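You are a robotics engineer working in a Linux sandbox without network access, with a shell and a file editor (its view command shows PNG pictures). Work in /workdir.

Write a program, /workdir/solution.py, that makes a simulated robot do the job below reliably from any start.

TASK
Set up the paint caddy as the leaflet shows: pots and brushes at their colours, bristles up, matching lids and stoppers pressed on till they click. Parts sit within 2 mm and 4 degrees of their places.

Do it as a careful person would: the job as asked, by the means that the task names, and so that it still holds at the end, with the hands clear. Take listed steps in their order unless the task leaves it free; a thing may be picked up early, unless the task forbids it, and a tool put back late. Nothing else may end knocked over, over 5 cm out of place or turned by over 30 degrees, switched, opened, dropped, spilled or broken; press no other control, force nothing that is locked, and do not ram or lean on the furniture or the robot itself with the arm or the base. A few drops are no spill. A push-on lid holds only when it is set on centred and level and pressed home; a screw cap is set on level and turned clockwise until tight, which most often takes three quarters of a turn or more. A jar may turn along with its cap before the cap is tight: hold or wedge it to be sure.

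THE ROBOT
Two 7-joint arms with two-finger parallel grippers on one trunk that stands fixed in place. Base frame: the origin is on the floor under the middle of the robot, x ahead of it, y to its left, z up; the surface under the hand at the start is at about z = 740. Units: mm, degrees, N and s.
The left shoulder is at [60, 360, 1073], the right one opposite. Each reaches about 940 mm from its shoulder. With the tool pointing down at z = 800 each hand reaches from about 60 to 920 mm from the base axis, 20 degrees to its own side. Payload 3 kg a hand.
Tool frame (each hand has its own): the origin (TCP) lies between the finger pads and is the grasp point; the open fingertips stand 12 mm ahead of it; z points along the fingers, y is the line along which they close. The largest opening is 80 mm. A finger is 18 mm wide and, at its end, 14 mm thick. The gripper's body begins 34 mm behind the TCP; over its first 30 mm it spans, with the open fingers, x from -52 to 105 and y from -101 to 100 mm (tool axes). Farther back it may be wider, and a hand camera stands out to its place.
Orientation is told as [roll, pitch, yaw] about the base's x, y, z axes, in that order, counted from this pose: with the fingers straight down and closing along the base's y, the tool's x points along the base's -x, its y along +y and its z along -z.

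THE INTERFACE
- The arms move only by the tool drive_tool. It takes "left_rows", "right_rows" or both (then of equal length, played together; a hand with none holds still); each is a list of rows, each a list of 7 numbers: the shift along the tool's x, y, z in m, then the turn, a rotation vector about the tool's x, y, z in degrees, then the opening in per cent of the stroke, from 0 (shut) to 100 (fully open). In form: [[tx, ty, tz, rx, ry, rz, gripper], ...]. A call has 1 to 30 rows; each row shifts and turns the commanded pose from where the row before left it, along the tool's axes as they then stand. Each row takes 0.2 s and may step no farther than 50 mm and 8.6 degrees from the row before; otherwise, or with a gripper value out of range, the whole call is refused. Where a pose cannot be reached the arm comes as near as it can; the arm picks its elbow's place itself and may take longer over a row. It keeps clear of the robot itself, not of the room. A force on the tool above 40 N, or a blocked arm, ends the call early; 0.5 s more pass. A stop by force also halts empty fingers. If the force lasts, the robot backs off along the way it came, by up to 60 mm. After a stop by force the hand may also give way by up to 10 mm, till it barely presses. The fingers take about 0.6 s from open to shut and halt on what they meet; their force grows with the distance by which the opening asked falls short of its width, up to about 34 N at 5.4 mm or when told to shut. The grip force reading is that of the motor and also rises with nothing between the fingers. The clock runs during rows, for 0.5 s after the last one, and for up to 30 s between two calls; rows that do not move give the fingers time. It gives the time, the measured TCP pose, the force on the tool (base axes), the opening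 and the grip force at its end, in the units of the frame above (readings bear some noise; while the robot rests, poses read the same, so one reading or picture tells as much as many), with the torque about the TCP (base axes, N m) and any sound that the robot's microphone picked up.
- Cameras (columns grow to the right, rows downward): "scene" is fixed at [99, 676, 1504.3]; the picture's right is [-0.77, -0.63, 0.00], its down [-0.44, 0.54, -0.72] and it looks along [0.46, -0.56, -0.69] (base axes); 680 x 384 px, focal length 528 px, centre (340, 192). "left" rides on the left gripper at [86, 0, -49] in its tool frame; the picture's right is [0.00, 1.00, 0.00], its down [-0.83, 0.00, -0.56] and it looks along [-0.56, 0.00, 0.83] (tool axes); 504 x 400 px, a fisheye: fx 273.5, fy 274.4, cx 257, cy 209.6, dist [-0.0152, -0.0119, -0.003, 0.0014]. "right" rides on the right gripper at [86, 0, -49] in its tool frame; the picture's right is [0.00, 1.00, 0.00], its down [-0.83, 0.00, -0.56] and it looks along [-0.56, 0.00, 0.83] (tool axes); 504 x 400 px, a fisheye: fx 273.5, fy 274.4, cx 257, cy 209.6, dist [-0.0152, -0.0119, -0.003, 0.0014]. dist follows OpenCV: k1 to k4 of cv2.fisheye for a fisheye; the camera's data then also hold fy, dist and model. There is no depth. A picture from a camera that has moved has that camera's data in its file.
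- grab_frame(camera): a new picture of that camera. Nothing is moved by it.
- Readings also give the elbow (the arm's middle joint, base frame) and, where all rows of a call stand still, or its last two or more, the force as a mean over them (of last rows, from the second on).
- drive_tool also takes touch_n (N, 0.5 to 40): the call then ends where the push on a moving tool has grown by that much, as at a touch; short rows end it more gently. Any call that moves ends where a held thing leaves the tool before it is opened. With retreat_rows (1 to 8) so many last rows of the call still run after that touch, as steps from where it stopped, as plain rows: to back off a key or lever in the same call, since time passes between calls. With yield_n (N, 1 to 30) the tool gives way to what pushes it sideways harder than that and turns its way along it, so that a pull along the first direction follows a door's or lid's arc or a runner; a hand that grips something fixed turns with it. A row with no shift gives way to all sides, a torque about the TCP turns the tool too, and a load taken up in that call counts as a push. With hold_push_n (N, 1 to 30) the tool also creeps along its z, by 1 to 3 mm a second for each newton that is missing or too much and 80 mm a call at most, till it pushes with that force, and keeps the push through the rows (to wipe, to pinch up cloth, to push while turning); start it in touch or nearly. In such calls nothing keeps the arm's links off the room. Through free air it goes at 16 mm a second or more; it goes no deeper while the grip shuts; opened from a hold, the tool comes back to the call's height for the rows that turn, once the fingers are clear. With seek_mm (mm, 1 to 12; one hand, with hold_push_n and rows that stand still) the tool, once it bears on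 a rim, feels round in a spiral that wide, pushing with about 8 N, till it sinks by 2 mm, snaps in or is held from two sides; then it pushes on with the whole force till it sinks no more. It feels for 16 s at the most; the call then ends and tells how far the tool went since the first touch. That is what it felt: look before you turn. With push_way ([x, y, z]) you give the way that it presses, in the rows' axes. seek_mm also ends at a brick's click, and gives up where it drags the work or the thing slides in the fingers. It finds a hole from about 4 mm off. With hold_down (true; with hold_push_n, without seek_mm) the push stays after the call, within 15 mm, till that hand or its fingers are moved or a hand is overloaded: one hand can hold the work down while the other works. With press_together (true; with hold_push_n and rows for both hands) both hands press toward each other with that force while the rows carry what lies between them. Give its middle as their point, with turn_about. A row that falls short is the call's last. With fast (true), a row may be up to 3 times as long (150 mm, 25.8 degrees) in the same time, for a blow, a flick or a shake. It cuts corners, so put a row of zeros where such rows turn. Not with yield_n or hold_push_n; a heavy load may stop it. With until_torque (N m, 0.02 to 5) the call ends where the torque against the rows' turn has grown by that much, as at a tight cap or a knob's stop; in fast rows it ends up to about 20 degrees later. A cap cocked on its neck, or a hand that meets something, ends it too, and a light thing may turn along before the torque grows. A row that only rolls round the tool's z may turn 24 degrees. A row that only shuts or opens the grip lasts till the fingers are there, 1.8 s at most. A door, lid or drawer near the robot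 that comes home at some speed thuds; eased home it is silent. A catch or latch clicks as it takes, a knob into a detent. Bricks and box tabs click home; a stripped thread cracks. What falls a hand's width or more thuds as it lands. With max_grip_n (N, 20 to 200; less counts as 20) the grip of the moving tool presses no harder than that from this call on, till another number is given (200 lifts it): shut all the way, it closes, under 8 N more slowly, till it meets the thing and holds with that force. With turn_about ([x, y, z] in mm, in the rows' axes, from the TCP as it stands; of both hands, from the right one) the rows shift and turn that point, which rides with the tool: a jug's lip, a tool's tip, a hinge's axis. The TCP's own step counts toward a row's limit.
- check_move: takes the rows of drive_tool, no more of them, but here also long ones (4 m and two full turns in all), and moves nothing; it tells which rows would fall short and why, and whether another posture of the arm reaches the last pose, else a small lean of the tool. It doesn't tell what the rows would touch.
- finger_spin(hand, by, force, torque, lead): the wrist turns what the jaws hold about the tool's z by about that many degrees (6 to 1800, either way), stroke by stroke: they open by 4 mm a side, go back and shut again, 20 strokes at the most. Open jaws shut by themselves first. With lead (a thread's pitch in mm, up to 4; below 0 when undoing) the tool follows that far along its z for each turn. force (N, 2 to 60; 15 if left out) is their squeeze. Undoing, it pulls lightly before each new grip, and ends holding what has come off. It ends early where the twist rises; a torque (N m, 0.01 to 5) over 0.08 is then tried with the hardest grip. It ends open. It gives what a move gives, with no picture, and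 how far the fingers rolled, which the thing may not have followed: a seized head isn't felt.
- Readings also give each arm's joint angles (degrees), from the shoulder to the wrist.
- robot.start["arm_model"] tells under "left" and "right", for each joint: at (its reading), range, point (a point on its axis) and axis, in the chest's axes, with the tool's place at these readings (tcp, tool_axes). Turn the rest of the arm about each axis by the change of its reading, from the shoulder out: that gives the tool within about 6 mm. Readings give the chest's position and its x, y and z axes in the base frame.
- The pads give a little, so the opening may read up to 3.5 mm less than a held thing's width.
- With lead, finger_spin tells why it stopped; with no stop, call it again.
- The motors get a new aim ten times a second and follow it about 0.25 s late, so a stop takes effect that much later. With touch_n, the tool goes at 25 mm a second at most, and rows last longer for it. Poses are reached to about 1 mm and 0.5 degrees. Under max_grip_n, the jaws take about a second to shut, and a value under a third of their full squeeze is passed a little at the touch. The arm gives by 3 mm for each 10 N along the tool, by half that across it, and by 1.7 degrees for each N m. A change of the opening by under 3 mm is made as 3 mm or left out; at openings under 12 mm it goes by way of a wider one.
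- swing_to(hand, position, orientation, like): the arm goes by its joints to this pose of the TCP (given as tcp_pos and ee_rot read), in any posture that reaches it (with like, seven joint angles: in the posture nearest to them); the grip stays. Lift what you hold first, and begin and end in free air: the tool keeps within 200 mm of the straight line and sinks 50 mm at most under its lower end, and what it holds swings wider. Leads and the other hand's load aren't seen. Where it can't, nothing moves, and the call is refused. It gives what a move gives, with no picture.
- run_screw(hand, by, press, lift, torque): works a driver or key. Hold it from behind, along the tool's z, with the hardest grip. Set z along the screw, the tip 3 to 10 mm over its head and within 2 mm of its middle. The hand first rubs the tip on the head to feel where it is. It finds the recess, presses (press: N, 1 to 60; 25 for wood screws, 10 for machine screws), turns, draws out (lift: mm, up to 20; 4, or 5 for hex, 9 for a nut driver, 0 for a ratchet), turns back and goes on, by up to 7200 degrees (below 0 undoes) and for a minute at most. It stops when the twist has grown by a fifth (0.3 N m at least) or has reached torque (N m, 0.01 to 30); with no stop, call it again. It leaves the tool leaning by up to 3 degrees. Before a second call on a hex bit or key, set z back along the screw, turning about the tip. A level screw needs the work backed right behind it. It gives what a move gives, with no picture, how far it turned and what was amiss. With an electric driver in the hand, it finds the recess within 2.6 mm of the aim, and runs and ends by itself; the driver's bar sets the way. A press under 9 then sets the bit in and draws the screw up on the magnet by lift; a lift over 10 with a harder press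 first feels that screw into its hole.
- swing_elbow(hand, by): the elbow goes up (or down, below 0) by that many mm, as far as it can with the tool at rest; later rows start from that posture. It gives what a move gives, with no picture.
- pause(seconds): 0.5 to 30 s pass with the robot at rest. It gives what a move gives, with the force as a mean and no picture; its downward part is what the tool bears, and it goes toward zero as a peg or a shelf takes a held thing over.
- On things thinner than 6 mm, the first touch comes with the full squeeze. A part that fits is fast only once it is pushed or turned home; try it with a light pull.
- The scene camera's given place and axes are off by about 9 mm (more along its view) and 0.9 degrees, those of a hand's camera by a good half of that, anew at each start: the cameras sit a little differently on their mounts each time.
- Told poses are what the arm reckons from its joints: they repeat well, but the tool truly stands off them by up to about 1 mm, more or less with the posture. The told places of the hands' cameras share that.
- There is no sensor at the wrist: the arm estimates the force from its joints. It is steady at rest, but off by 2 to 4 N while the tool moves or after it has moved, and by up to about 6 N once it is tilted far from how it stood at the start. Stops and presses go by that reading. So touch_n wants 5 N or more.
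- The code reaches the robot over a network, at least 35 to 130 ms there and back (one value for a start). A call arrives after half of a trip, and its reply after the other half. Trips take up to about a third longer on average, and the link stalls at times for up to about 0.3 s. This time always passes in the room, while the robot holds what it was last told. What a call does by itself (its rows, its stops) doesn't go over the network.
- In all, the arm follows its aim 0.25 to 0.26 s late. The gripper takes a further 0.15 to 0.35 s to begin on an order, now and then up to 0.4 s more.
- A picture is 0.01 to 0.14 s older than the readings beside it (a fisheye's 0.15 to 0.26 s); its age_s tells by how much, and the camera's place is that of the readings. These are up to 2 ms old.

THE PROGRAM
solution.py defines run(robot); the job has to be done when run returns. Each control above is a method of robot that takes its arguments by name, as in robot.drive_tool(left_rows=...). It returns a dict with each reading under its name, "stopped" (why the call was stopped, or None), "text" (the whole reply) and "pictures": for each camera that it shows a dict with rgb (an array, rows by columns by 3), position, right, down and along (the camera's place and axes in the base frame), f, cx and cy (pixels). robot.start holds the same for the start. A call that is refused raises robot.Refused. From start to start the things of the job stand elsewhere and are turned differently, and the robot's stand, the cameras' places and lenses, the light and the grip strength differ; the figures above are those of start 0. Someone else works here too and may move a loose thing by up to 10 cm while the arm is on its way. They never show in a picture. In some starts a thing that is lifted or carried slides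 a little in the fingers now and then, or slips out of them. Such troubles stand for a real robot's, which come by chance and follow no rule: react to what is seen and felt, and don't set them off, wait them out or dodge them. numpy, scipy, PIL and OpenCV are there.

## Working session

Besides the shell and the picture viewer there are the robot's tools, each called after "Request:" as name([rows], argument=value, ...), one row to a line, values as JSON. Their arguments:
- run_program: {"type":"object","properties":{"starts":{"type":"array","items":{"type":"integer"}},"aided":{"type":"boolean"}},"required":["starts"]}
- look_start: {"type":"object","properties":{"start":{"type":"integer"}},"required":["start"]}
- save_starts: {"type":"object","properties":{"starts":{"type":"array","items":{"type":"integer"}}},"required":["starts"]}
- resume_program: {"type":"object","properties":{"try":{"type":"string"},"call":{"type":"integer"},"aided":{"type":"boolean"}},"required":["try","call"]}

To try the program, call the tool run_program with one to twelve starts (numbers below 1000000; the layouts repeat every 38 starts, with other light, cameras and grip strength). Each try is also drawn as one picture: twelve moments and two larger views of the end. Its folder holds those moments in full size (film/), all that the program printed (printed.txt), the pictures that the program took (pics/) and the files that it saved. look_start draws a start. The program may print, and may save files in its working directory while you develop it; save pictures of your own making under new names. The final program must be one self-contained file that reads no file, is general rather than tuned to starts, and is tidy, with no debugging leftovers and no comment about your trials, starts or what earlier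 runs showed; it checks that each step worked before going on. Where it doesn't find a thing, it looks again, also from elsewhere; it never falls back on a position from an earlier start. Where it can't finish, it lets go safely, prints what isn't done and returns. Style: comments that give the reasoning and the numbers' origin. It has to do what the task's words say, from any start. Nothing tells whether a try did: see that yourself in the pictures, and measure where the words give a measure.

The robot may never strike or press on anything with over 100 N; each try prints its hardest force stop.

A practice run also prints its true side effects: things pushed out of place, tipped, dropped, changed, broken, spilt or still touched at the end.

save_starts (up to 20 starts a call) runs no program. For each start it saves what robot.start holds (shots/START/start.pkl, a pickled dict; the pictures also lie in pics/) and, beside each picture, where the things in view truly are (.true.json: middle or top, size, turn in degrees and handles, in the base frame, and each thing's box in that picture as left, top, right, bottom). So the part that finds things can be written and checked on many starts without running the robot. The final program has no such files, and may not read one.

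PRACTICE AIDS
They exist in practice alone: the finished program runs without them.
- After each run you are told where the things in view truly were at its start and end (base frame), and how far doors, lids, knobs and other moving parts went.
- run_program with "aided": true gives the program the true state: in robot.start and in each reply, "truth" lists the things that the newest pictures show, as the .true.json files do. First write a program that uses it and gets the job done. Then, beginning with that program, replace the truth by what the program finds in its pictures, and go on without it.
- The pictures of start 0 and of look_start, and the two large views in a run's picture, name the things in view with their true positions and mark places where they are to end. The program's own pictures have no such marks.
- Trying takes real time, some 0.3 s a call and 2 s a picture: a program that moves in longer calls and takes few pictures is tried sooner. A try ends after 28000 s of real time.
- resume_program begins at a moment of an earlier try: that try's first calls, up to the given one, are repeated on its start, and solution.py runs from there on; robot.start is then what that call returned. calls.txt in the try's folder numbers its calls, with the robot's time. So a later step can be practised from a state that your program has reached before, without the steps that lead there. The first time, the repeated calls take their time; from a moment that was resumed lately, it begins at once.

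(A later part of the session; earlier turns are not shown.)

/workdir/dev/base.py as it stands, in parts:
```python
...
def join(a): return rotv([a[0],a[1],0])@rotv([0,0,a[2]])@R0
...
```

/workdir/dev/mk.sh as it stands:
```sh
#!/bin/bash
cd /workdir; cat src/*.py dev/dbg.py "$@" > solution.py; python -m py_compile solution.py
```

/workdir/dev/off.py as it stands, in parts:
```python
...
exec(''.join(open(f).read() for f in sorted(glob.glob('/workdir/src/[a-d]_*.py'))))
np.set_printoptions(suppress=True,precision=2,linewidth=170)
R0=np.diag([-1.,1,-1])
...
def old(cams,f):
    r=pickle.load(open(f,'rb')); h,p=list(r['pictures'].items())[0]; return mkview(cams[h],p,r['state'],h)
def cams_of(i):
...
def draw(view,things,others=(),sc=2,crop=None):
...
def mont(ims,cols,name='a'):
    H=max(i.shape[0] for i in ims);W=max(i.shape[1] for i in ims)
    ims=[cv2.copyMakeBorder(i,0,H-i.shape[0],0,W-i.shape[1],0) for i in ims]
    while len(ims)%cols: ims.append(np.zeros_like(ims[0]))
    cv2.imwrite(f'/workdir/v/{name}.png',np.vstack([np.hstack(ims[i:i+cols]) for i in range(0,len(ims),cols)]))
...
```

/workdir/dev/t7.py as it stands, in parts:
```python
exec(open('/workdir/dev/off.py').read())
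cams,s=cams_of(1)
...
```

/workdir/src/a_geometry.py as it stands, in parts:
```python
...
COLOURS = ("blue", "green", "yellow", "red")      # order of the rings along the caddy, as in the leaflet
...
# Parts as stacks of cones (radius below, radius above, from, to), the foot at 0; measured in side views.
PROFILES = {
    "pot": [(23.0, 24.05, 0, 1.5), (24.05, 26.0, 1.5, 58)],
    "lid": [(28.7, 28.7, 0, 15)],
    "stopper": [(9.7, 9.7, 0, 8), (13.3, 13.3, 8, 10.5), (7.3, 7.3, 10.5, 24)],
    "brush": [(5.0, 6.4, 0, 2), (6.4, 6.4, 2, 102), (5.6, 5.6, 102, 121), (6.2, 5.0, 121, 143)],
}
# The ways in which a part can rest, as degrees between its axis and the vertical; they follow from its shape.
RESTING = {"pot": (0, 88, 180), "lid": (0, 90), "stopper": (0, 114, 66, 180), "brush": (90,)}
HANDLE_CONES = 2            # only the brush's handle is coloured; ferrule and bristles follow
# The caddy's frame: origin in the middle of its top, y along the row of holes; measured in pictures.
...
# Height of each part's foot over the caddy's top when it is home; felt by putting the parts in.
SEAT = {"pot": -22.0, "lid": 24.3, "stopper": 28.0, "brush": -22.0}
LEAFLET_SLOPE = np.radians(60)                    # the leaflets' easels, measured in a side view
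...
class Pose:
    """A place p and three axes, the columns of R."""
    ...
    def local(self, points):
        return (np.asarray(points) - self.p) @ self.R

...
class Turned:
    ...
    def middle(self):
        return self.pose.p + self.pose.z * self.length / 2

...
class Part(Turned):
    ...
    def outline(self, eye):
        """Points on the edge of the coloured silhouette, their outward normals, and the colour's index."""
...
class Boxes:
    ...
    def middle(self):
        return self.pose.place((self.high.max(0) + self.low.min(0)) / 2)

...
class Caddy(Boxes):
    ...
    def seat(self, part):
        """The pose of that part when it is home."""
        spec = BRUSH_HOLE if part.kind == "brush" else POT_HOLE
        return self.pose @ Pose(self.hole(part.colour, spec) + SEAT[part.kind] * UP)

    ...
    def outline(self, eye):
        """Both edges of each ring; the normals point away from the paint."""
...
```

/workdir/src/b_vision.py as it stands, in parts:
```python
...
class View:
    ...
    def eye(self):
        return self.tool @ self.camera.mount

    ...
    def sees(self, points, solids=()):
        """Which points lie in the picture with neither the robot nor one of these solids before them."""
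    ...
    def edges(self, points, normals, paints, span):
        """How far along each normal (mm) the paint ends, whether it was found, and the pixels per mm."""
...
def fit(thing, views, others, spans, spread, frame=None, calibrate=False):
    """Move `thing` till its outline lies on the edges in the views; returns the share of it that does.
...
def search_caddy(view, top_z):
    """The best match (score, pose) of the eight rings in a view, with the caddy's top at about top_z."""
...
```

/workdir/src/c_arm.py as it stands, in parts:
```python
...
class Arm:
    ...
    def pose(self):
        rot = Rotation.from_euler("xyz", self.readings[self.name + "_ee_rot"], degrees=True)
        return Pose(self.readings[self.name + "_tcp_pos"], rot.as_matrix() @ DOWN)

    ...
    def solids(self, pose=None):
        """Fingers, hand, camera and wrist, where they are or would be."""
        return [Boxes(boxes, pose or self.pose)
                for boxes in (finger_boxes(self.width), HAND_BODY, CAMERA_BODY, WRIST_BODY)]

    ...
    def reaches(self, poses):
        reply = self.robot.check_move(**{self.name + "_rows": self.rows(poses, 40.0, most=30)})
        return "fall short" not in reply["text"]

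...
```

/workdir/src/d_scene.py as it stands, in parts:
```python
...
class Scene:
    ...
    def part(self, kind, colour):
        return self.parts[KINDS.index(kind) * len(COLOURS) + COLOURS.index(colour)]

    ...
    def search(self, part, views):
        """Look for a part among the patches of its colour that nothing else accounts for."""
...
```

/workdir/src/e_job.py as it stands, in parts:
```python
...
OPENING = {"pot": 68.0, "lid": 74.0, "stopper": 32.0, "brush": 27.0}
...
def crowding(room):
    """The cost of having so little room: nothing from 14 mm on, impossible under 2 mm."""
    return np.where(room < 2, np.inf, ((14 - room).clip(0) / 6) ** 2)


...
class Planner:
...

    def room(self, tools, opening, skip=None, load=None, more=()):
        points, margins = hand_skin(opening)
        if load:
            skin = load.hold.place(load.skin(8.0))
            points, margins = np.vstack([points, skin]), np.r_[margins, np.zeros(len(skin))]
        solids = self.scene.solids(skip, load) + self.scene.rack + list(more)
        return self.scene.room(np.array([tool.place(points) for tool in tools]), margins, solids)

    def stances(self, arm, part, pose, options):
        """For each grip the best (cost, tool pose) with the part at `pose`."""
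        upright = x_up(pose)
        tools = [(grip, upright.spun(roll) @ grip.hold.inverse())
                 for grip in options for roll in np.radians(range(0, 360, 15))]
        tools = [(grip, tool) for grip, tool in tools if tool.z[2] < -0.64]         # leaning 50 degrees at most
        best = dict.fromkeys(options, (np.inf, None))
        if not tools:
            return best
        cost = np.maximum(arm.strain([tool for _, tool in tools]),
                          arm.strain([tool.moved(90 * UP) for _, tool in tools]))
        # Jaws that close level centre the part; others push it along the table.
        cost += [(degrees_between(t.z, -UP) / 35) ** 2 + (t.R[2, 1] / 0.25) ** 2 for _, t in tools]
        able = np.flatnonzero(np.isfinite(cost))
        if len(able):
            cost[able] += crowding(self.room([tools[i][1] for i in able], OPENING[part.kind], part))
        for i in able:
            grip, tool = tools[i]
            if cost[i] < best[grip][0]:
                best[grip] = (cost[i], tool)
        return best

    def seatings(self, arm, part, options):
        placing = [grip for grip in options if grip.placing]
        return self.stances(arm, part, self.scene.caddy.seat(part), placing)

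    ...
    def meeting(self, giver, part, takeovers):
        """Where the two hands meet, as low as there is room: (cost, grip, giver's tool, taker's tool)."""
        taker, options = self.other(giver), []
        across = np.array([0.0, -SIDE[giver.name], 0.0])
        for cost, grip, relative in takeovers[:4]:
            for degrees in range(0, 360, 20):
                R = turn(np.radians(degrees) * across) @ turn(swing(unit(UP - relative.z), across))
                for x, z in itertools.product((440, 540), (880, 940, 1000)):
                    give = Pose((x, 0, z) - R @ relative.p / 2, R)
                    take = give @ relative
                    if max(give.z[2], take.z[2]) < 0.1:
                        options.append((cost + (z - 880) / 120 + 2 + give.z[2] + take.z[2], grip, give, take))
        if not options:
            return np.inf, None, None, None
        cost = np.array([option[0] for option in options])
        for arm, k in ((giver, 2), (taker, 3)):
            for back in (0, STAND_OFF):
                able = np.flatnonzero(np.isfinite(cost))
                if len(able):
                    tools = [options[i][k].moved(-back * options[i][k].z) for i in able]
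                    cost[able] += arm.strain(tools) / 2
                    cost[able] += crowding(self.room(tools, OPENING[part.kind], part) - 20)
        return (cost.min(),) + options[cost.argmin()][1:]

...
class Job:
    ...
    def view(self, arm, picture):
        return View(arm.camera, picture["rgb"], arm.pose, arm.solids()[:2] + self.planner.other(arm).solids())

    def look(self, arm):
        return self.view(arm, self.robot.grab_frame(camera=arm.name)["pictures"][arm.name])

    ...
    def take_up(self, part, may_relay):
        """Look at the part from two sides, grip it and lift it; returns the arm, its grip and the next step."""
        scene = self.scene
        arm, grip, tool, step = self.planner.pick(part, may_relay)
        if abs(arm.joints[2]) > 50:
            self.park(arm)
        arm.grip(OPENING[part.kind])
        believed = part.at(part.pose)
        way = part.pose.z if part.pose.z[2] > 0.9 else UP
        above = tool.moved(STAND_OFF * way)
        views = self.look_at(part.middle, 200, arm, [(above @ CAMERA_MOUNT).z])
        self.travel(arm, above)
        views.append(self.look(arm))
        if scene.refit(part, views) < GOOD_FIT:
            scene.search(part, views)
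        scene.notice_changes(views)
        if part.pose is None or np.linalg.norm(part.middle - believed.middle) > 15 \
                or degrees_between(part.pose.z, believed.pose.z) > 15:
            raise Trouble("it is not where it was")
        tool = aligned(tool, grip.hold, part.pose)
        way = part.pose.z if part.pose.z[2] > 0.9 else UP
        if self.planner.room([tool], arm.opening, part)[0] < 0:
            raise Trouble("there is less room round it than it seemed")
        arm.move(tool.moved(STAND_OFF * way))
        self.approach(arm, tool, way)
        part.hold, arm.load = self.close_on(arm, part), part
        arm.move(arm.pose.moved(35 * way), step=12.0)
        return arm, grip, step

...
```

Request:
run_program(starts=[1], aided=true)

```text
start 1: the program ran to its end; ended at 369 s after 232 calls; force stops 0; side effects: none; picture: runs/009_start1/film.png
truly, at the start (base frame, mm): paint caddy middle [580.0, 105.0, 761.0], turned -90.0 degrees; non-spill pot middle [655.0, 327.0, 775.0], turned -90.0 degrees; chubby brush middle [739.0, 128.0, 764.0], turned -90.0 degrees; non-spill pot middle [525.0, 342.0, 775.0], turned -123.0 degrees; chubby brush middle [739.0, 36.0, 764.0], turned -90.0 degrees; non-spill pot middle [720.0, 408.0, 775.0], turned -48.0 degrees; chubby brush middle [739.0, 82.0, 764.0], turned -90.0 degrees; non-spill pot middle [616.0, 429.0, 775.0], turned 115.0 degrees; chubby brush middle [739.0, 174.0, 764.0], turned -90.0 degrees; funnel lid middle [545.0, -223.0, 753.0], turned -115.0 degrees; pot stopper middle [741.0, -85.0, 758.0], turned 85.0 degrees; funnel lid middle [708.0, -257.0, 753.0], turned -88.0 degrees; pot stopper middle [806.0, -19.0, 758.0], turned -29.0 degrees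; funnel lid middle [539.0, -105.0, 753.0], turned 117.0 degrees; pot stopper middle [798.0, 266.0, 758.0], turned 53.0 degrees; funnel lid middle [655.0, -117.0, 753.0], turned 0.0 degrees
truly, at the end (base frame, mm): paint caddy middle [581.0, 105.0, 761.0], turned -90.0 degrees; non-spill pot middle [565.0, 218.0, 783.0], turned -45.0 degrees; chubby brush middle [739.0, 128.0, 764.0], turned -90.0 degrees; non-spill pot middle [565.0, 143.0, 783.0], turned -28.0 degrees; chubby brush middle [739.0, 36.0, 764.0], turned -90.0 degrees; non-spill pot middle [565.0, 67.0, 783.0], turned -164.0 degrees; chubby brush middle [739.0, 82.0, 764.0], turned -90.0 degrees; non-spill pot middle [565.0, -9.0, 783.0], turned -2.0 degrees; chubby brush middle [739.0, 174.0, 764.0], turned -90.0 degrees; funnel lid middle [565.0, 218.0, 808.0], turned 156.0 degrees; pot stopper middle [741.0, -85.0, 758.0], turned 85.0 degrees; funnel lid middle [565.0, 143.0, 808.0], turned -65.0 degrees; pot stopper middle [806.0, -19.0, 758.0], turned -29.0 degrees; funnel lid middle [565.0, 67.0, 808.0], turned 157.0 degrees; pot stopper middle [798.0, 266.0, 758.0], turned 53.0 degrees; funnel lid middle [565.0, -9.0, 808.0], turned 51.0 degrees
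eft 56.6 err [ 0.6  0.2 -2.6] tilt 0/0 hold [ 0.2  0.  20.2]
 155   238s   hold [ 0.6  0.3 18.6] axis [-0.2 -0. ] agree 0.99 err [ 0.6  0.2 -0.5] tilt 0/0
 155   238s   caddy [0.  0.2 0.2] agree 0.99
   [159 drive_tool] heard: snap
blue lid short -0.6531676020117363 snap [-3.6  0.1  3.7]
 161   250s PLAN green lid [ 538.9 -105.   751.9] right insert phi 0 lean/yaw [ 0. -0. 73.] cpu 0.8
 175   272s   grip right 56.8 err [ 0.6  0.3 -2.6] tilt 0/0 hold [ 0.4  0.  20. ]
 179   276s   hold [ 0.1  0.1 18.4] axis [ 0.2 -0.1] agree 1.00 err [ 0.1  0.7 -0.6] tilt 0/0
 179   276s   caddy [ 0.1 -0.4  0.1] agree 0.96
   [183 drive_tool] heard: snap
green lid short -0.9168658128735677 snap [-0.5 -0.8  0.9]
 185   287s PLAN yellow lid [ 709.3 -257.9  751.4] right insert phi 0 lean/yaw [11.  0. 91.] cpu 0.7
 196   302s   grip right 56.8 err [ 0.7  0.3 -2.1] tilt 13/12 hold [-0.3 -0.  20.8]
 200   307s   hold [-0.3 -0.  18.5] axis [-1.2 -0.6] agree 1.00 err [ 0.3 -0.5 -0. ] tilt 1/1
 200   307s   caddy [ 0.5 -0.3 -0. ] agree 0.98
   [204 drive_tool] heard: snap
yellow lid short -0.8581120116620137 snap [-5.1 -6.4 23.4]
 207   321s PLAN red lid [ 545.3 -223.2  750.9] left insert phi 0 lean/yaw [   0.    0. -202.] cpu 0.6
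 221   347s   grip left 57.0 err [ 0.2  0.3 -2.2] tilt 0/0 hold [-0.4 -0.  20.3]
 226   358s   hold [-0.9  0.3 19.2] axis [ 0.2 -0.1] agree 1.00 err [-0.4  1.  -0.6] tilt 0/0
 226   358s   caddy [ 0.3  0.3 -0. ] agree 0.99
   [230 drive_tool] heard: snap
red lid short -1.2260909225932068 snap [-2.5  1.6  0.7]
blue stopper: no hand has the reach and the room for it
Traceback (most recent call last):
  File "solution.py", line 1413, in run
    try: _run(_rec)
         ~~~~^^^^^^
  File "solution.py", line 1360, in run
    job.finish(part)
    ~~~~~~~~~~^^^^^^
  File "solution.py", line 1342, in finish
    arm, grip, step = self.take_up(part, relays < 2)
                      ~~~~~~~~~~~~^^^^^^^^^^^^^^^^^^
  File "solution.py", line 1228, in take_up
    arm, grip, tool, step = self.planner.pick(part, may_relay)
                            ~~~~~~~~~~~~~~~~~^^^^^^^^^^^^^^^^^
  File "solution.py", line 1391, in g
    t = _time.process_time(); r = orig(self, *a, **k); f(self, r, _time.process_time() - t, *a, **k); return r
                                  ~~~~^^^^^^^^^^^^^^^
  File "solution.py", line 1060, in pick
    raise Trouble("no hand has the reach and the room for it")
<run_path>.Trouble: no hand has the reach and the room for it

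 232   369s END cpu 25
```

```bash
cd /workdir && cat runs/009_start1/printed.txt | head -70; du -sh runs/009_start1; wc -l src/*
```

```text
  56    80s survey cpu 17 caddy [580.1 105.  775.9] tilt 0.0 leaflet 839.0 rack 4
     blue pot [616.4 429.9 774.1] [-0.0, -0.0, 1.0] err [ 0.4  0.9 -0.9] tilt 0/0
     green pot [720.4 408.7 774.2] [-0.0, -0.0, 1.0] err [ 0.4  0.7 -0.8] tilt 0/0
     yellow pot [524.9 342.3 775.6] [-0.0, -0.0, 1.0] err [-0.1  0.3  0.6] tilt 0/0
     red pot [655.5 327.8 774. ] [-0.0, -0.0, 1.0] err [ 0.5  0.8 -1. ] tilt 0/0
     blue lid [ 655.4 -117.   751.7] [0.0, 0.0, 1.0] err [ 0.4  0.  -1.3] tilt 0/0
     green lid [ 538.9 -105.   751.9] [-0.0, -0.0, 1.0] err [-0.1 -0.  -1.1] tilt 0/0
     yellow lid [ 709.3 -257.9  751.4] [0.0, -0.19, 0.98] err [ 1.3 -0.9 -1.6] tilt 11/12
     red lid [ 545.3 -223.2  750.9] [0.0, -0.0, 1.0] err [ 0.3 -0.2 -2.1] tilt 0/0
     blue stopper [787.6 322.3 758.2] [0.0, -0.0, 1.0] err [-10.4  56.3   0.2] tilt 0/0
     green stopper [799.4 266.3 756.4] [-0.0, -0.0, 1.0] err [ 1.4  0.3 -1.6] tilt 0/0
     yellow stopper [806.5 -19.  758. ] [-0.0, -0.0, 1.0] err [0.5 0.  0. ] tilt 0/0
     red stopper [741.3 -85.1 757. ] [-0.0, 0.0, 1.0] err [ 0.3 -0.1 -1. ] tilt 0/0
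     blue brush [740.9 173.8 763.4] [1.0, -0.0, -0.0] err [ 1.9 -0.2 -0.6] tilt 90/90
     green brush [739.7  81.8 764. ] [1.0, -0.0, -0.0] err [ 0.7 -0.2  0. ] tilt 90/90
     yellow brush [739.8  35.9 764.2] [1.0, -0.0, -0.0] err [ 0.8 -0.1  0.2] tilt 90/90
     red brush [738.2 128.1 763.8] [1.0, 0.0, -0.01] err [-0.8  0.1 -0.2] tilt 90/90
  56    80s PLAN blue pot [616.4 429.9 774.1] left insert phi 0 lean/yaw [ 0. -0. 51.] cpu 0.4
  67   106s   grip left 51.5 err [ 0.   0.5 -0.3] tilt 0/0 hold [ 0.6  0.  48.4]
  71   112s   hold [ 0.5  0.4 48.1] axis [0.2 0. ] agree 0.80 err [ 1.   0.3 -0.1] tilt 0/0
  71   112s   caddy [ 0.2  0.2 -0. ] agree 0.95
blue pot short 0.2594403941623301  [-1.1 -1.7  1.1]
  77   123s PLAN green pot [720.4 408.7 774.2] left insert phi 0 lean/yaw [ 0. -0. 49.] cpu 0.4
  88   140s   grip left 51.3 err [ 0.4  0.5 -1.4] tilt 0/0 hold [ 0.4  0.  48.5]
  92   146s   hold [ 0.5  0.3 47. ] axis [ 0.2 -0.1] agree 0.66 err [ 0.6 -0.4  0.3] tilt 1/0
  92   146s   caddy [0.3 0.  0.1] agree 0.91
green pot short 0.03214126620100695  [-3.5 -0.2  2.5]
  98   156s PLAN yellow pot [524.9 342.3 775.6] left insert phi 0 lean/yaw [   0.   -0. -163.] cpu 0.4
 109   172s   grip left 51.5 err [ 0.3 -0.1  0.2] tilt 0/0 hold [ 0.2  0.  48.1]
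 113   178s   hold [ 0.8 -0.  47.7] axis [-2.   0.1] agree 0.81 err [ 0.7 -0.1  0.3] tilt 2/0
 113   178s   caddy [0.3 0.  0. ] agree 0.86
yellow pot short 1.5256998879703958  [-1.3 -0.7  2.5]
 119   188s PLAN red pot [655.5 327.8 774. ] left insert phi 0 lean/yaw [ 0. -0. 25.] cpu 0.4
 130   203s   grip left 51.8 err [ 0.4  0.4 -0.5] tilt 0/0 hold [-0.  0. 49.]
 134   207s   hold [ 0.3  0.2 48.3] axis [ 0.4 -0.1] agree 0.83 err [-0.5  0.5  0.5] tilt 0/0
 134   207s   caddy [ 0.  -0.1 -0.1] agree 0.99
red pot short 0.31492104710944563  [-1.2  0.   1.4]
 140   218s PLAN blue lid [ 655.4 -117.   751.7] left insert phi 0 lean/yaw [ -0.   0. -11.] cpu 0.7
 151   234s   grip left 56.6 err [ 0.6  0.2 -2.6] tilt 0/0 hold [ 0.2  0.  20.2]
 155   238s   hold [ 0.6  0.3 18.6] axis [-0.2 -0. ] agree 0.99 err [ 0.6  0.2 -0.5] tilt 0/0
 155   238s   caddy [0.  0.2 0.2] agree 0.99
   [159 drive_tool] heard: snap
blue lid short -0.6531676020117363 snap [-3.6  0.1  3.7]
 161   250s PLAN green lid [ 538.9 -105.   751.9] right insert phi 0 lean/yaw [ 0. -0. 73.] cpu 0.8
 175   272s   grip right 56.8 err [ 0.6  0.3 -2.6] tilt 0/0 hold [ 0.4  0.  20. ]
 179   276s   hold [ 0.1  0.1 18.4] axis [ 0.2 -0.1] agree 1.00 err [ 0.1  0.7 -0.6] tilt 0/0
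 179   276s   caddy [ 0.1 -0.4  0.1] agree 0.96
   [183 drive_tool] heard: snap
green lid short -0.9168658128735677 snap [-0.5 -0.8  0.9]
 185   287s PLAN yellow lid [ 709.3 -257.9  751.4] right insert phi 0 lean/yaw [11.  0. 91.] cpu 0.7
 196   302s   grip right 56.8 err [ 0.7  0.3 -2.1] tilt 13/12 hold [-0.3 -0.  20.8]
 200   307s   hold [-0.3 -0.  18.5] axis [-1.2 -0.6] agree 1.00 err [ 0.3 -0.5 -0. ] tilt 1/1
 200   307s   caddy [ 0.5 -0.3 -0. ] agree 0.98
   [204 drive_tool] heard: snap
yellow lid short -0.8581120116620137 snap [-5.1 -6.4 23.4]
 207   321s PLAN red lid [ 545.3 -223.2  750.9] left insert phi 0 lean/yaw [   0.    0. -202.] cpu 0.6
 221   347s   grip left 57.0 err [ 0.2  0.3 -2.2] tilt 0/0 hold [-0.4 -0.  20.3]
 226   358s   hold [-0.9  0.3 19.2] axis [ 0.2 -0.1] agree 1.00 err [-0.4  1.  -0.6] tilt 0/0
 226   358s   caddy [ 0.3  0.3 -0. ] agree 0.99
   [230 drive_tool] heard: snap
red lid short -1.2260909225932068 snap [-2.5  1.6  0.7]
blue stopper: no hand has the reach and the room for it
Traceback (most recent call last):
  File "solution.py", line 1413, in run
    try: _run(_rec)
         ~~~~^^^^^^
  File "solution.py", line 1360, in run
    job.finish(part)
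    ~~~~~~~~~~^^^^^^
  File "solution.py", line 1342, in finish
43M	runs/009_start1
  297 src/a_geometry.py
  265 src/b_vision.py
  156 src/c_arm.py
  157 src/d_scene.py
  487 src/e_job.py
 1362 total
```

View /workdir/runs/009_start1/film.png

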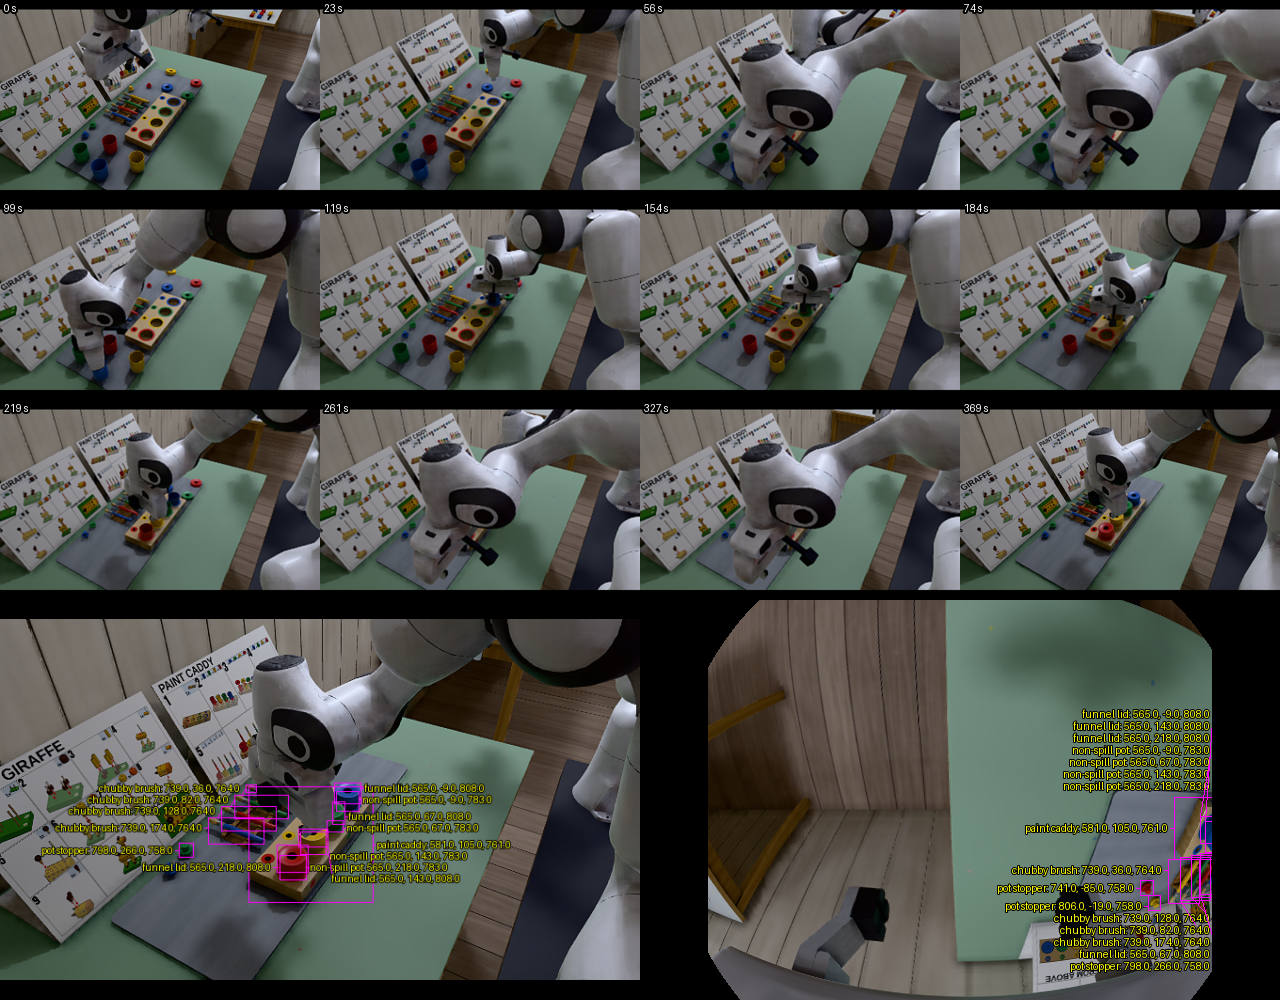

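```bash
cd /workdir && cat > dev/rp.py <<'E'
# replay helpers
import pickle,glob,sys,time,json,os
exec(''.join(open(f).read() for f in sorted(glob.glob('/workdir/src/*.py'))))
_o=open('/workdir/dev/off.py').read(); exec(_o[_o.index('np.set_printoptions'):])
NAMES = {"pot": "non-spill pot", "lid": "funnel lid", "stopper": "pot stopper", "brush": "chubby brush"}
def rundir(r): return glob.glob(f'/workdir/runs/{int(r):03d}_*')[0]
def load(r,ncal=12,calibrate=True):
    """job with calibrated cameras, views by call number"""
    log=pickle.load(open(rundir(r)+'/log.pk','rb'))
    class Rb: start=log[0][2]
    job=Job(Rb); rd=job.arms['left'].readings; V={}; TR={}
    first=[job.view(a,Rb.start['pictures'][a.name]) for a in job.arms.values()]
    for n,(name,k,rep) in enumerate(log):
        if name=='grab_frame': V[n]=job.view(job.arms[k['camera']],rep['pictures'][k['camera']]); V[n].truth=rep.get('truth'); V[n].hand=k['camera']; V[n].state=dict(rd)
        elif name!='check_move': rd.update(rep)
    vs=list(V.values())[:ncal]
    if calibrate:
        cad=job.scene.caddy=Caddy(max((search_caddy(v,776) for v in vs[:2]),key=lambda m:m[0])[1])
        for sp in ([10,8,6],[4,3],[2,1.5,1]): fit(cad,vs,[],sp,[20,20,5,3,3,5],calibrate=True)
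    job.first=first
    return job,V,log
E
cat > dev/t8.py <<'E'
exec(open('/workdir/dev/rp.py').read())
job,V,log=load(9); vs=list(V.values())[:16]; S=job.scene
print(list(V))
S.leaflet_x=839
for p in S.parts: S.search(p,vs)
ims=[]
for p,n in ((S.part('lid','blue'),None),(S.part('lid','green'),None),(S.part('stopper','red'),None),(S.part('stopper','yellow'),None),(S.part('brush','red'),None)):
    near=sorted([v for k,v in V.items() if k<150 or (k<174 and p.colour=='green') or p.kind!='lid'],key=lambda v:np.linalg.norm(v.eye.p-p.middle)+1000*(not v.sees(p.middle[None],S.solids(p))[0]))[:4]
    for v in near: ims.append(draw(v,[p],S.solids(),sc=5 if p.kind=='stopper' else 2.4,crop=340))
mont(ims,4)
E
cd dev && python t8.py
```

```text
[5, 8, 11, 14, 18, 21, 26, 29, 32, 35, 39, 42, 45, 48, 53, 56, 60, 63, 71, 81, 84, 92, 102, 105, 113, 123, 126, 134, 144, 147, 155, 168, 171, 179, 189, 192, 200, 213, 217, 226]
```

View /workdir/v/a.png

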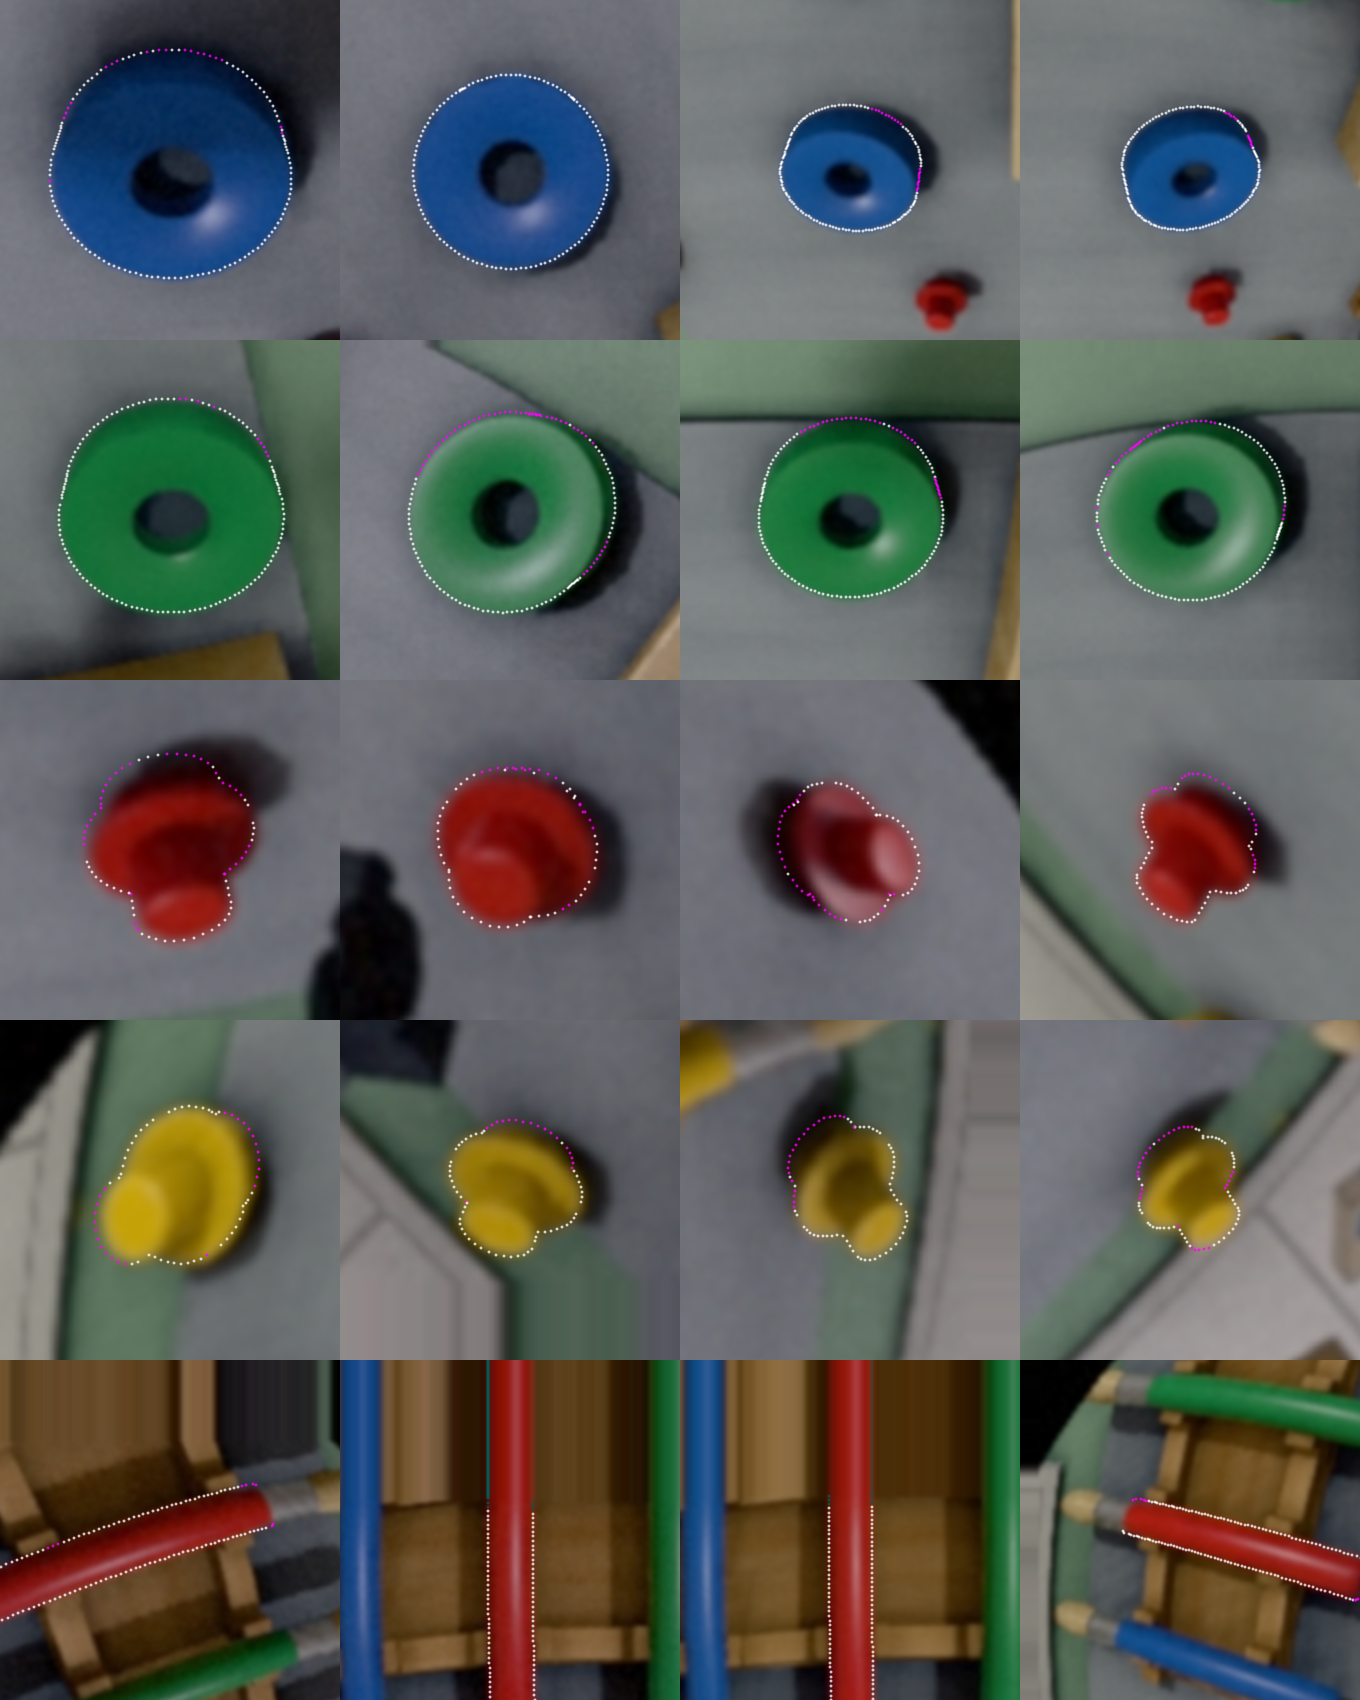

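```bash
cd /workdir && cat > dev/t9.py <<'E'
exec(open('/workdir/dev/rp.py').read())
from scipy.optimize import minimize
job,V,log=load(9); vs=list(V.values())[:16]; S=job.scene
S.leaflet_x=839
for p in S.parts: S.search(p,vs)
old7=[]
def tune(kind,make,x0,parts,lim):
    data=[]
    for p in parts:
        near=sorted([v for k,v in V.items() if k<lim[p.colour] and v.sees(p.middle[None],S.solids(p))[0]],key=lambda v:np.linalg.norm(v.eye.p-p.middle))[:6]
        data.append((p,near))
    x=np.array(x0,float)
    for it in range(5):
        PROFILES[kind]=make(x); A=[];B=[]; ag=[]
        for p,near in data:
            q=Part(kind,p.colour,Pose([*p.pose.p[:2],746]) if kind!='brush' else p.pose)
            ag.append(fit(q,near,S.solids(p),[2,1.2],[3,3,.01,.01,.01,.01] if kind!='brush' else [2,2,2,2,2,2])); p.pose=q.pose
            for v in near:
                P,n,k=q.outline(v.eye.p); s=v.sees(P,S.solids(p)); P,n,k=P[s],n[s],k[s]
                if not len(P): continue
                off,g,sc=v.edges(P,n,k,1.5); P,n,off,sc=P[g],n[g],off[g],sc[g]
                L=q.pose.local(P); rho=np.hypot(L[:,0],L[:,1]); out=(L*[1,1,0]/rho[:,None])@q.pose.R.T
                knots=np.array([(c[i],c[2+i]) for c in q.painted for i in (0,1)])
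                # interpolation weights on the knots
                W=np.zeros((len(P),len(knots))); best=np.full(len(P),9e9)
                for ci in range(len(q.painted)):
                    a,b=knots[2*ci],knots[2*ci+1]; t=((L[:,2]-a[1])/(b[1]-a[1])).clip(0,1); d=np.hypot(rho-(a[0]+t*(b[0]-a[0])),L[:,2]-(a[1]+t*(b[1]-a[1])))
                    m=d<best; W[m]=0; W[m,2*ci]=1-t[m]; W[m,2*ci+1]=t[m]; best=np.minimum(best,d)
                J=[]
                for j in range(len(x)):
                    e=np.zeros(len(x)); e[j]=.01; kn=np.array([(c[i],c[2+i]) for c in make(x+e)[:len(q.painted)] for i in (0,1)]); dk=W@((kn-knots)/.01)
                    J.append(dk[:,0]*np.sum(out*n,1)+dk[:,1]*(n@q.pose.z))
                A.append(np.array(J).T*sc[:,None]); B.append(off*sc)
        A=np.vstack(A);B=np.concatenate(B); d=np.zeros(len(x))
        for _ in range(6):
            w=1/(1+((B-A@d)/.7)**2)**2; d=np.linalg.solve((A.T*w)@A+np.eye(len(x))*2,(A.T*w)@B)
        x+=d; print(kind,x,np.round(ag,2))
inf=dict.fromkeys(COLOURS,999)
tune('stopper',lambda x:[(x[0],x[0],0,x[1]),(x[2],x[2],x[1],x[3]),(x[4],x[4],x[3],x[5])],[9.7,6,13.3,9,7.3,24],[p for p in S.parts if p.kind=='stopper'],inf)
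tune('lid',lambda x:[(x[0],x[1],0,x[2])],[28.7,28.7,15],[p for p in S.parts if p.kind=='lid' and p.colour!='yellow'],dict(blue=150,green=174,red=220))
tune('pot',lambda x:[(x[0],x[1],0,1.5),(x[1],x[2],1.5,x[3])],[23,24,26,58],[p for p in S.parts if p.kind=='pot'],dict(blue=65,green=86,yellow=107,red=128))
import __main__; HANDLE_CONES=4
tune('brush',lambda x:[(x[0],x[1],0,4),(x[1],x[2],4,45),(x[2],x[3],45,80),(x[3],x[4],80,x[5]),(5.6,5.6,102,121),(6.2,5,121,143)],[5,6.4,6.4,6.4,6,102],[p for p in S.parts if p.kind=='brush'],inf)
print([p.middle for p in S.parts if p.kind=='brush'])
E
cd dev && python t9.py
```

```text
stopper [ 9.11  7.01 13.01  9.94  7.05 22.52] [0.66 0.66 0.58 0.62]
stopper [ 8.77  7.98 13.   10.36  7.11 22.52] [0.78 0.83 0.8  0.89]
stopper [ 8.61  8.53 13.1  10.45  7.14 22.61] [0.81 0.83 0.81 0.93]
stopper [ 8.56  8.82 13.17 10.48  7.16 22.69] [0.81 0.84 0.8  0.93]
stopper [ 8.54  8.98 13.21 10.49  7.16 22.75] [0.82 0.84 0.8  0.94]
lid [28.63 28.38 14.27] [0.76 0.8  0.94]
lid [28.64 28.35 14.16] [0.81 0.88 0.97]
lid [28.64 28.34 14.16] [0.81 0.88 0.97]
lid [28.64 28.34 14.16] [0.81 0.87 0.97]
lid [28.65 28.34 14.16] [0.81 0.88 0.97]
pot [23.17 23.99 25.71 58.08] [0.9  0.84 0.91 0.96]
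pot [23.14 23.96 25.67 58.1 ] [0.89 0.86 0.9  0.96]
pot [23.09 23.95 25.67 58.11] [0.88 0.86 0.89 0.96]
pot [23.09 23.94 25.68 58.12] [0.89 0.87 0.9  0.96]
pot [23.08 23.94 25.68 58.12] [0.89 0.87 0.9  0.96]
brush [  4.53   6.45   6.31   6.43   5.33 101.28] [0.95 0.86 0.9  0.94]
brush [  4.41   6.45   6.3    6.41   5.31 101.02] [0.98 0.9  0.92 0.95]
brush [  4.36   6.45   6.29   6.4    5.33 100.78] [0.98 0.91 0.92 0.95]
brush [  4.32   6.45   6.29   6.4    5.34 100.46] [0.98 0.91 0.92 0.95]
brush [  4.3    6.45   6.29   6.4    5.37 100.04] [0.98 0.91 0.92 0.95]
[array([739.78, 173.86, 764.65]), array([739.59,  81.89, 764.06]), array([739.68,  36.04, 764.69]), array([739.75, 127.96, 764.33])]
```

```bash
cd /workdir && python - <<'E'
a=open('src/a_geometry.py').read()
old=a[a.index('PROFILES = {'):a.index('}\n',a.index('PROFILES = {'))+2]
a=a.replace(old,'''PROFILES = {
    "pot": [(23.1, 23.95, 0, 1.5), (23.95, 25.7, 1.5, 58)],
    "lid": [(28.65, 28.35, 0, 14.2)],
    "stopper": [(8.7, 9.3, 0, 8), (13.2, 13.2, 8, 10.5), (7.15, 7.15, 10.5, 23)],
    "brush": [(4.3, 6.4, 0, 4), (6.4, 6.4, 4, 80), (6.4, 5.4, 80, 100), (5.6, 5.6, 100, 121), (6.2, 5.0, 121, 143)],
}
''').replace('HANDLE_CONES = 2','HANDLE_CONES = 3').replace('"stopper": 28.0','"stopper": 30.5')
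open('src/a_geometry.py','w').write(a)
e=open('src/e_job.py').read()
e=e.replace('''            cost[able] += crowding(self.room([tools[i][1] for i in able], OPENING[part.kind], part))''','''            cost[able] += crowding(self.room([tools[i][1] for i in able], OPENING[part.kind], [part] + beneath))''')
e=e.replace('''    def stances(self, arm, part, pose, options):
        """For each grip the best (cost, tool pose) with the part at `pose`."""
''','''    def stances(self, arm, part, pose, options, beneath=[]):
        """For each grip the best (cost, tool pose) with the part at `pose`."""
''')
e=e.replace('''        return self.stances(arm, part, self.scene.caddy.seat(part), placing)''','''        # A stopper's flange keeps the fingertips off its own lid.
        beneath = [self.scene.part("lid", part.colour)] * (part.kind == "stopper")
        return self.stances(arm, part, self.scene.caddy.seat(part), placing, beneath)''')
e=e.replace("def room(self, tools, opening, skip=None, load=None, more=()):","def room(self, tools, opening, skip=(), load=None, more=()):").replace("self.scene.solids(skip, load)","self.scene.solids(load, *skip)")
e=e.replace("OPENING[part.kind], part) - 20","OPENING[part.kind], [part]) - 20").replace("arm.opening, part)[0] < 0","arm.opening, [part])[0] < 0")
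open('src/e_job.py','w').write(e)
E
dev/mk.sh
```

```text
(no output)
```

Request:
run_program(starts=[1], aided=true)

```text
start 1: the program ran to its end; ended at 359 s after 230 calls; force stops 0; side effects: ca lid red is still touched; picture: runs/010_start1/film.png
truly, at the start (base frame, mm): paint caddy middle [580.0, 105.0, 761.0], turned -90.0 degrees; non-spill pot middle [655.0, 327.0, 775.0], turned -90.0 degrees; chubby brush middle [739.0, 128.0, 764.0], turned -90.0 degrees; non-spill pot middle [525.0, 342.0, 775.0], turned -123.0 degrees; chubby brush middle [739.0, 36.0, 764.0], turned -90.0 degrees; non-spill pot middle [720.0, 408.0, 775.0], turned -48.0 degrees; chubby brush middle [739.0, 82.0, 764.0], turned -90.0 degrees; non-spill pot middle [616.0, 429.0, 775.0], turned 115.0 degrees; chubby brush middle [739.0, 174.0, 764.0], turned -90.0 degrees; funnel lid middle [545.0, -223.0, 753.0], turned -115.0 degrees; pot stopper middle [741.0, -85.0, 758.0], turned 85.0 degrees; funnel lid middle [708.0, -257.0, 753.0], turned -88.0 degrees; pot stopper middle [806.0, -19.0, 758.0], turned -29.0 degrees; funnel lid middle [539.0, -105.0, 753.0], turned 117.0 degrees; pot stopper middle [798.0, 266.0, 758.0], turned 53.0 degrees; funnel lid middle [655.0, -117.0, 753.0], turned 0.0 degrees
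truly, at the end (base frame, mm): paint caddy middle [580.0, 105.0, 761.0], turned -90.0 degrees; non-spill pot middle [565.0, 219.0, 783.0], turned -68.0 degrees; chubby brush middle [739.0, 128.0, 764.0], turned -90.0 degrees; non-spill pot middle [564.0, 143.0, 783.0], turned 104.0 degrees; chubby brush middle [739.0, 36.0, 764.0], turned -90.0 degrees; non-spill pot middle [565.0, 68.0, 783.0], turned -128.0 degrees; chubby brush middle [739.0, 82.0, 764.0], turned -90.0 degrees; non-spill pot middle [565.0, -9.0, 783.0], turned 12.0 degrees; chubby brush middle [739.0, 174.0, 764.0], turned -90.0 degrees; funnel lid middle [563.0, 220.0, 844.0], turned 12.0 degrees; pot stopper middle [741.0, -85.0, 758.0], turned 85.0 degrees; funnel lid middle [564.0, 143.0, 808.0], turned -118.0 degrees; pot stopper middle [806.0, -19.0, 758.0], turned -29.0 degrees; funnel lid middle [565.0, 68.0, 808.0], turned 134.0 degrees; pot stopper middle [798.0, 266.0, 758.0], turned 53.0 degrees; funnel lid middle [565.0, -9.0, 808.0], turned 55.0 degrees
. ] agree 1.00
yellow pot short 0.591623441357187  [-2.   2.4  4. ]
 120   184s PLAN red pot [655.1 327.4 775.1] left insert phi 0 lean/yaw [ 0. -0. 46.] cpu 0.3
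 131   198s   grip left 51.8 err [-0.3  0.1  0.5] tilt 0/0 hold [-0.  -0.  48.4]
 135   202s   hold [-0.  -0.3 48. ] axis [-0.1  0.5] agree 0.85 err [0.2 0.1 0.9] tilt 1/0
 135   202s   caddy [ 0.3  0.1 -0. ] agree 1.00
red pot short 0.6530538777546442  [-3.1  2.3  2.8]
 141   212s PLAN blue lid [ 655.2 -117.   753. ] left insert phi 0 lean/yaw [   0.   -0. -197.] cpu 0.6
 153   234s   grip left 57.0 err [ 0.3  0.2 -0. ] tilt 0/0 hold [-0.2  0.  15. ]
 157   239s   hold [-0.2 -0.  15.2] axis [0.7 0.5] agree 0.93 err [-0.1  0.1  0.4] tilt 1/0
 157   239s   caddy [-0.1  0.3  0.1] agree 0.94
   [161 drive_tool] heard: snap
blue lid short -0.18778339174097508 snap [-4.1 -0.2  4.5]
 163   250s PLAN green lid [ 539.1 -105.   753.5] right insert phi 0 lean/yaw [  0.   0. 111.] cpu 0.6
 176   272s   grip right 56.8 err [-0.  -0.1 -0.6] tilt 0/0 hold [-0.1 -0.  15.2]
 180   276s   hold [-0.1  0.  14.7] axis [ 0.6 -0. ] agree 0.97 err [ 0.4 -0.2  0.4] tilt 1/0
 180   276s   caddy [0.  0.  0.3] agree 1.00
   [184 drive_tool] heard: snap
green lid short -0.3141220778424898 snap [-5.4 -6.1 24.7]
 187   289s PLAN yellow lid [ 708.8 -257.7  752.4] right insert phi 15 lean/yaw [-5.  0. 84.] cpu 0.5
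 198   304s   grip right 56.6 err [ 0.  -0.4  0.2] tilt 12/11 hold [-4.4  0.  16. ]
 202   310s   hold [-3.8 -0.1 15.5] axis [15.1  0.1] agree 0.95 err [ 0.3 -0.2  0.3] tilt 0/1
 202   310s   caddy [0.7 0.4 0. ] agree 0.96
   [206 drive_tool] heard: snap
yellow lid short 0.22779411998328034 snap [-0.9  0.   2.2]
 208   323s PLAN red lid [ 545.2 -223.   752.9] left insert phi 0 lean/yaw [  0.   0. -59.] cpu 0.6
 221   344s   grip left 56.8 err [ 0.2  0.2 -0.3] tilt 0/0 hold [ 0.3  0.  15.3]
 225   351s   hold [ 0.2  0.  15.1] axis [0.7 0.1] agree 1.00 err [-0.1 -0.3  0.5] tilt 1/0
 225   351s   caddy [ 0.2  0.5 -0. ] agree 0.99
red lid short 11.536231556382901  [-2.4  1.5  3.1]
red lid: it did not go in
Traceback (most recent call last):
  File "solution.py", line 1415, in run
    try: _run(_rec)
         ~~~~^^^^^^
  File "solution.py", line 1362, in run
    job.finish(part)
    ~~~~~~~~~~^^^^^^
  File "solution.py", line 1351, in finish
    self.insert(arm)
    ~~~~~~~~~~~^^^^^
  File "solution.py", line 1330, in insert
    raise Trouble("it did not go in")
<run_path>.Trouble: it did not go in

 230   359s END cpu 18
```

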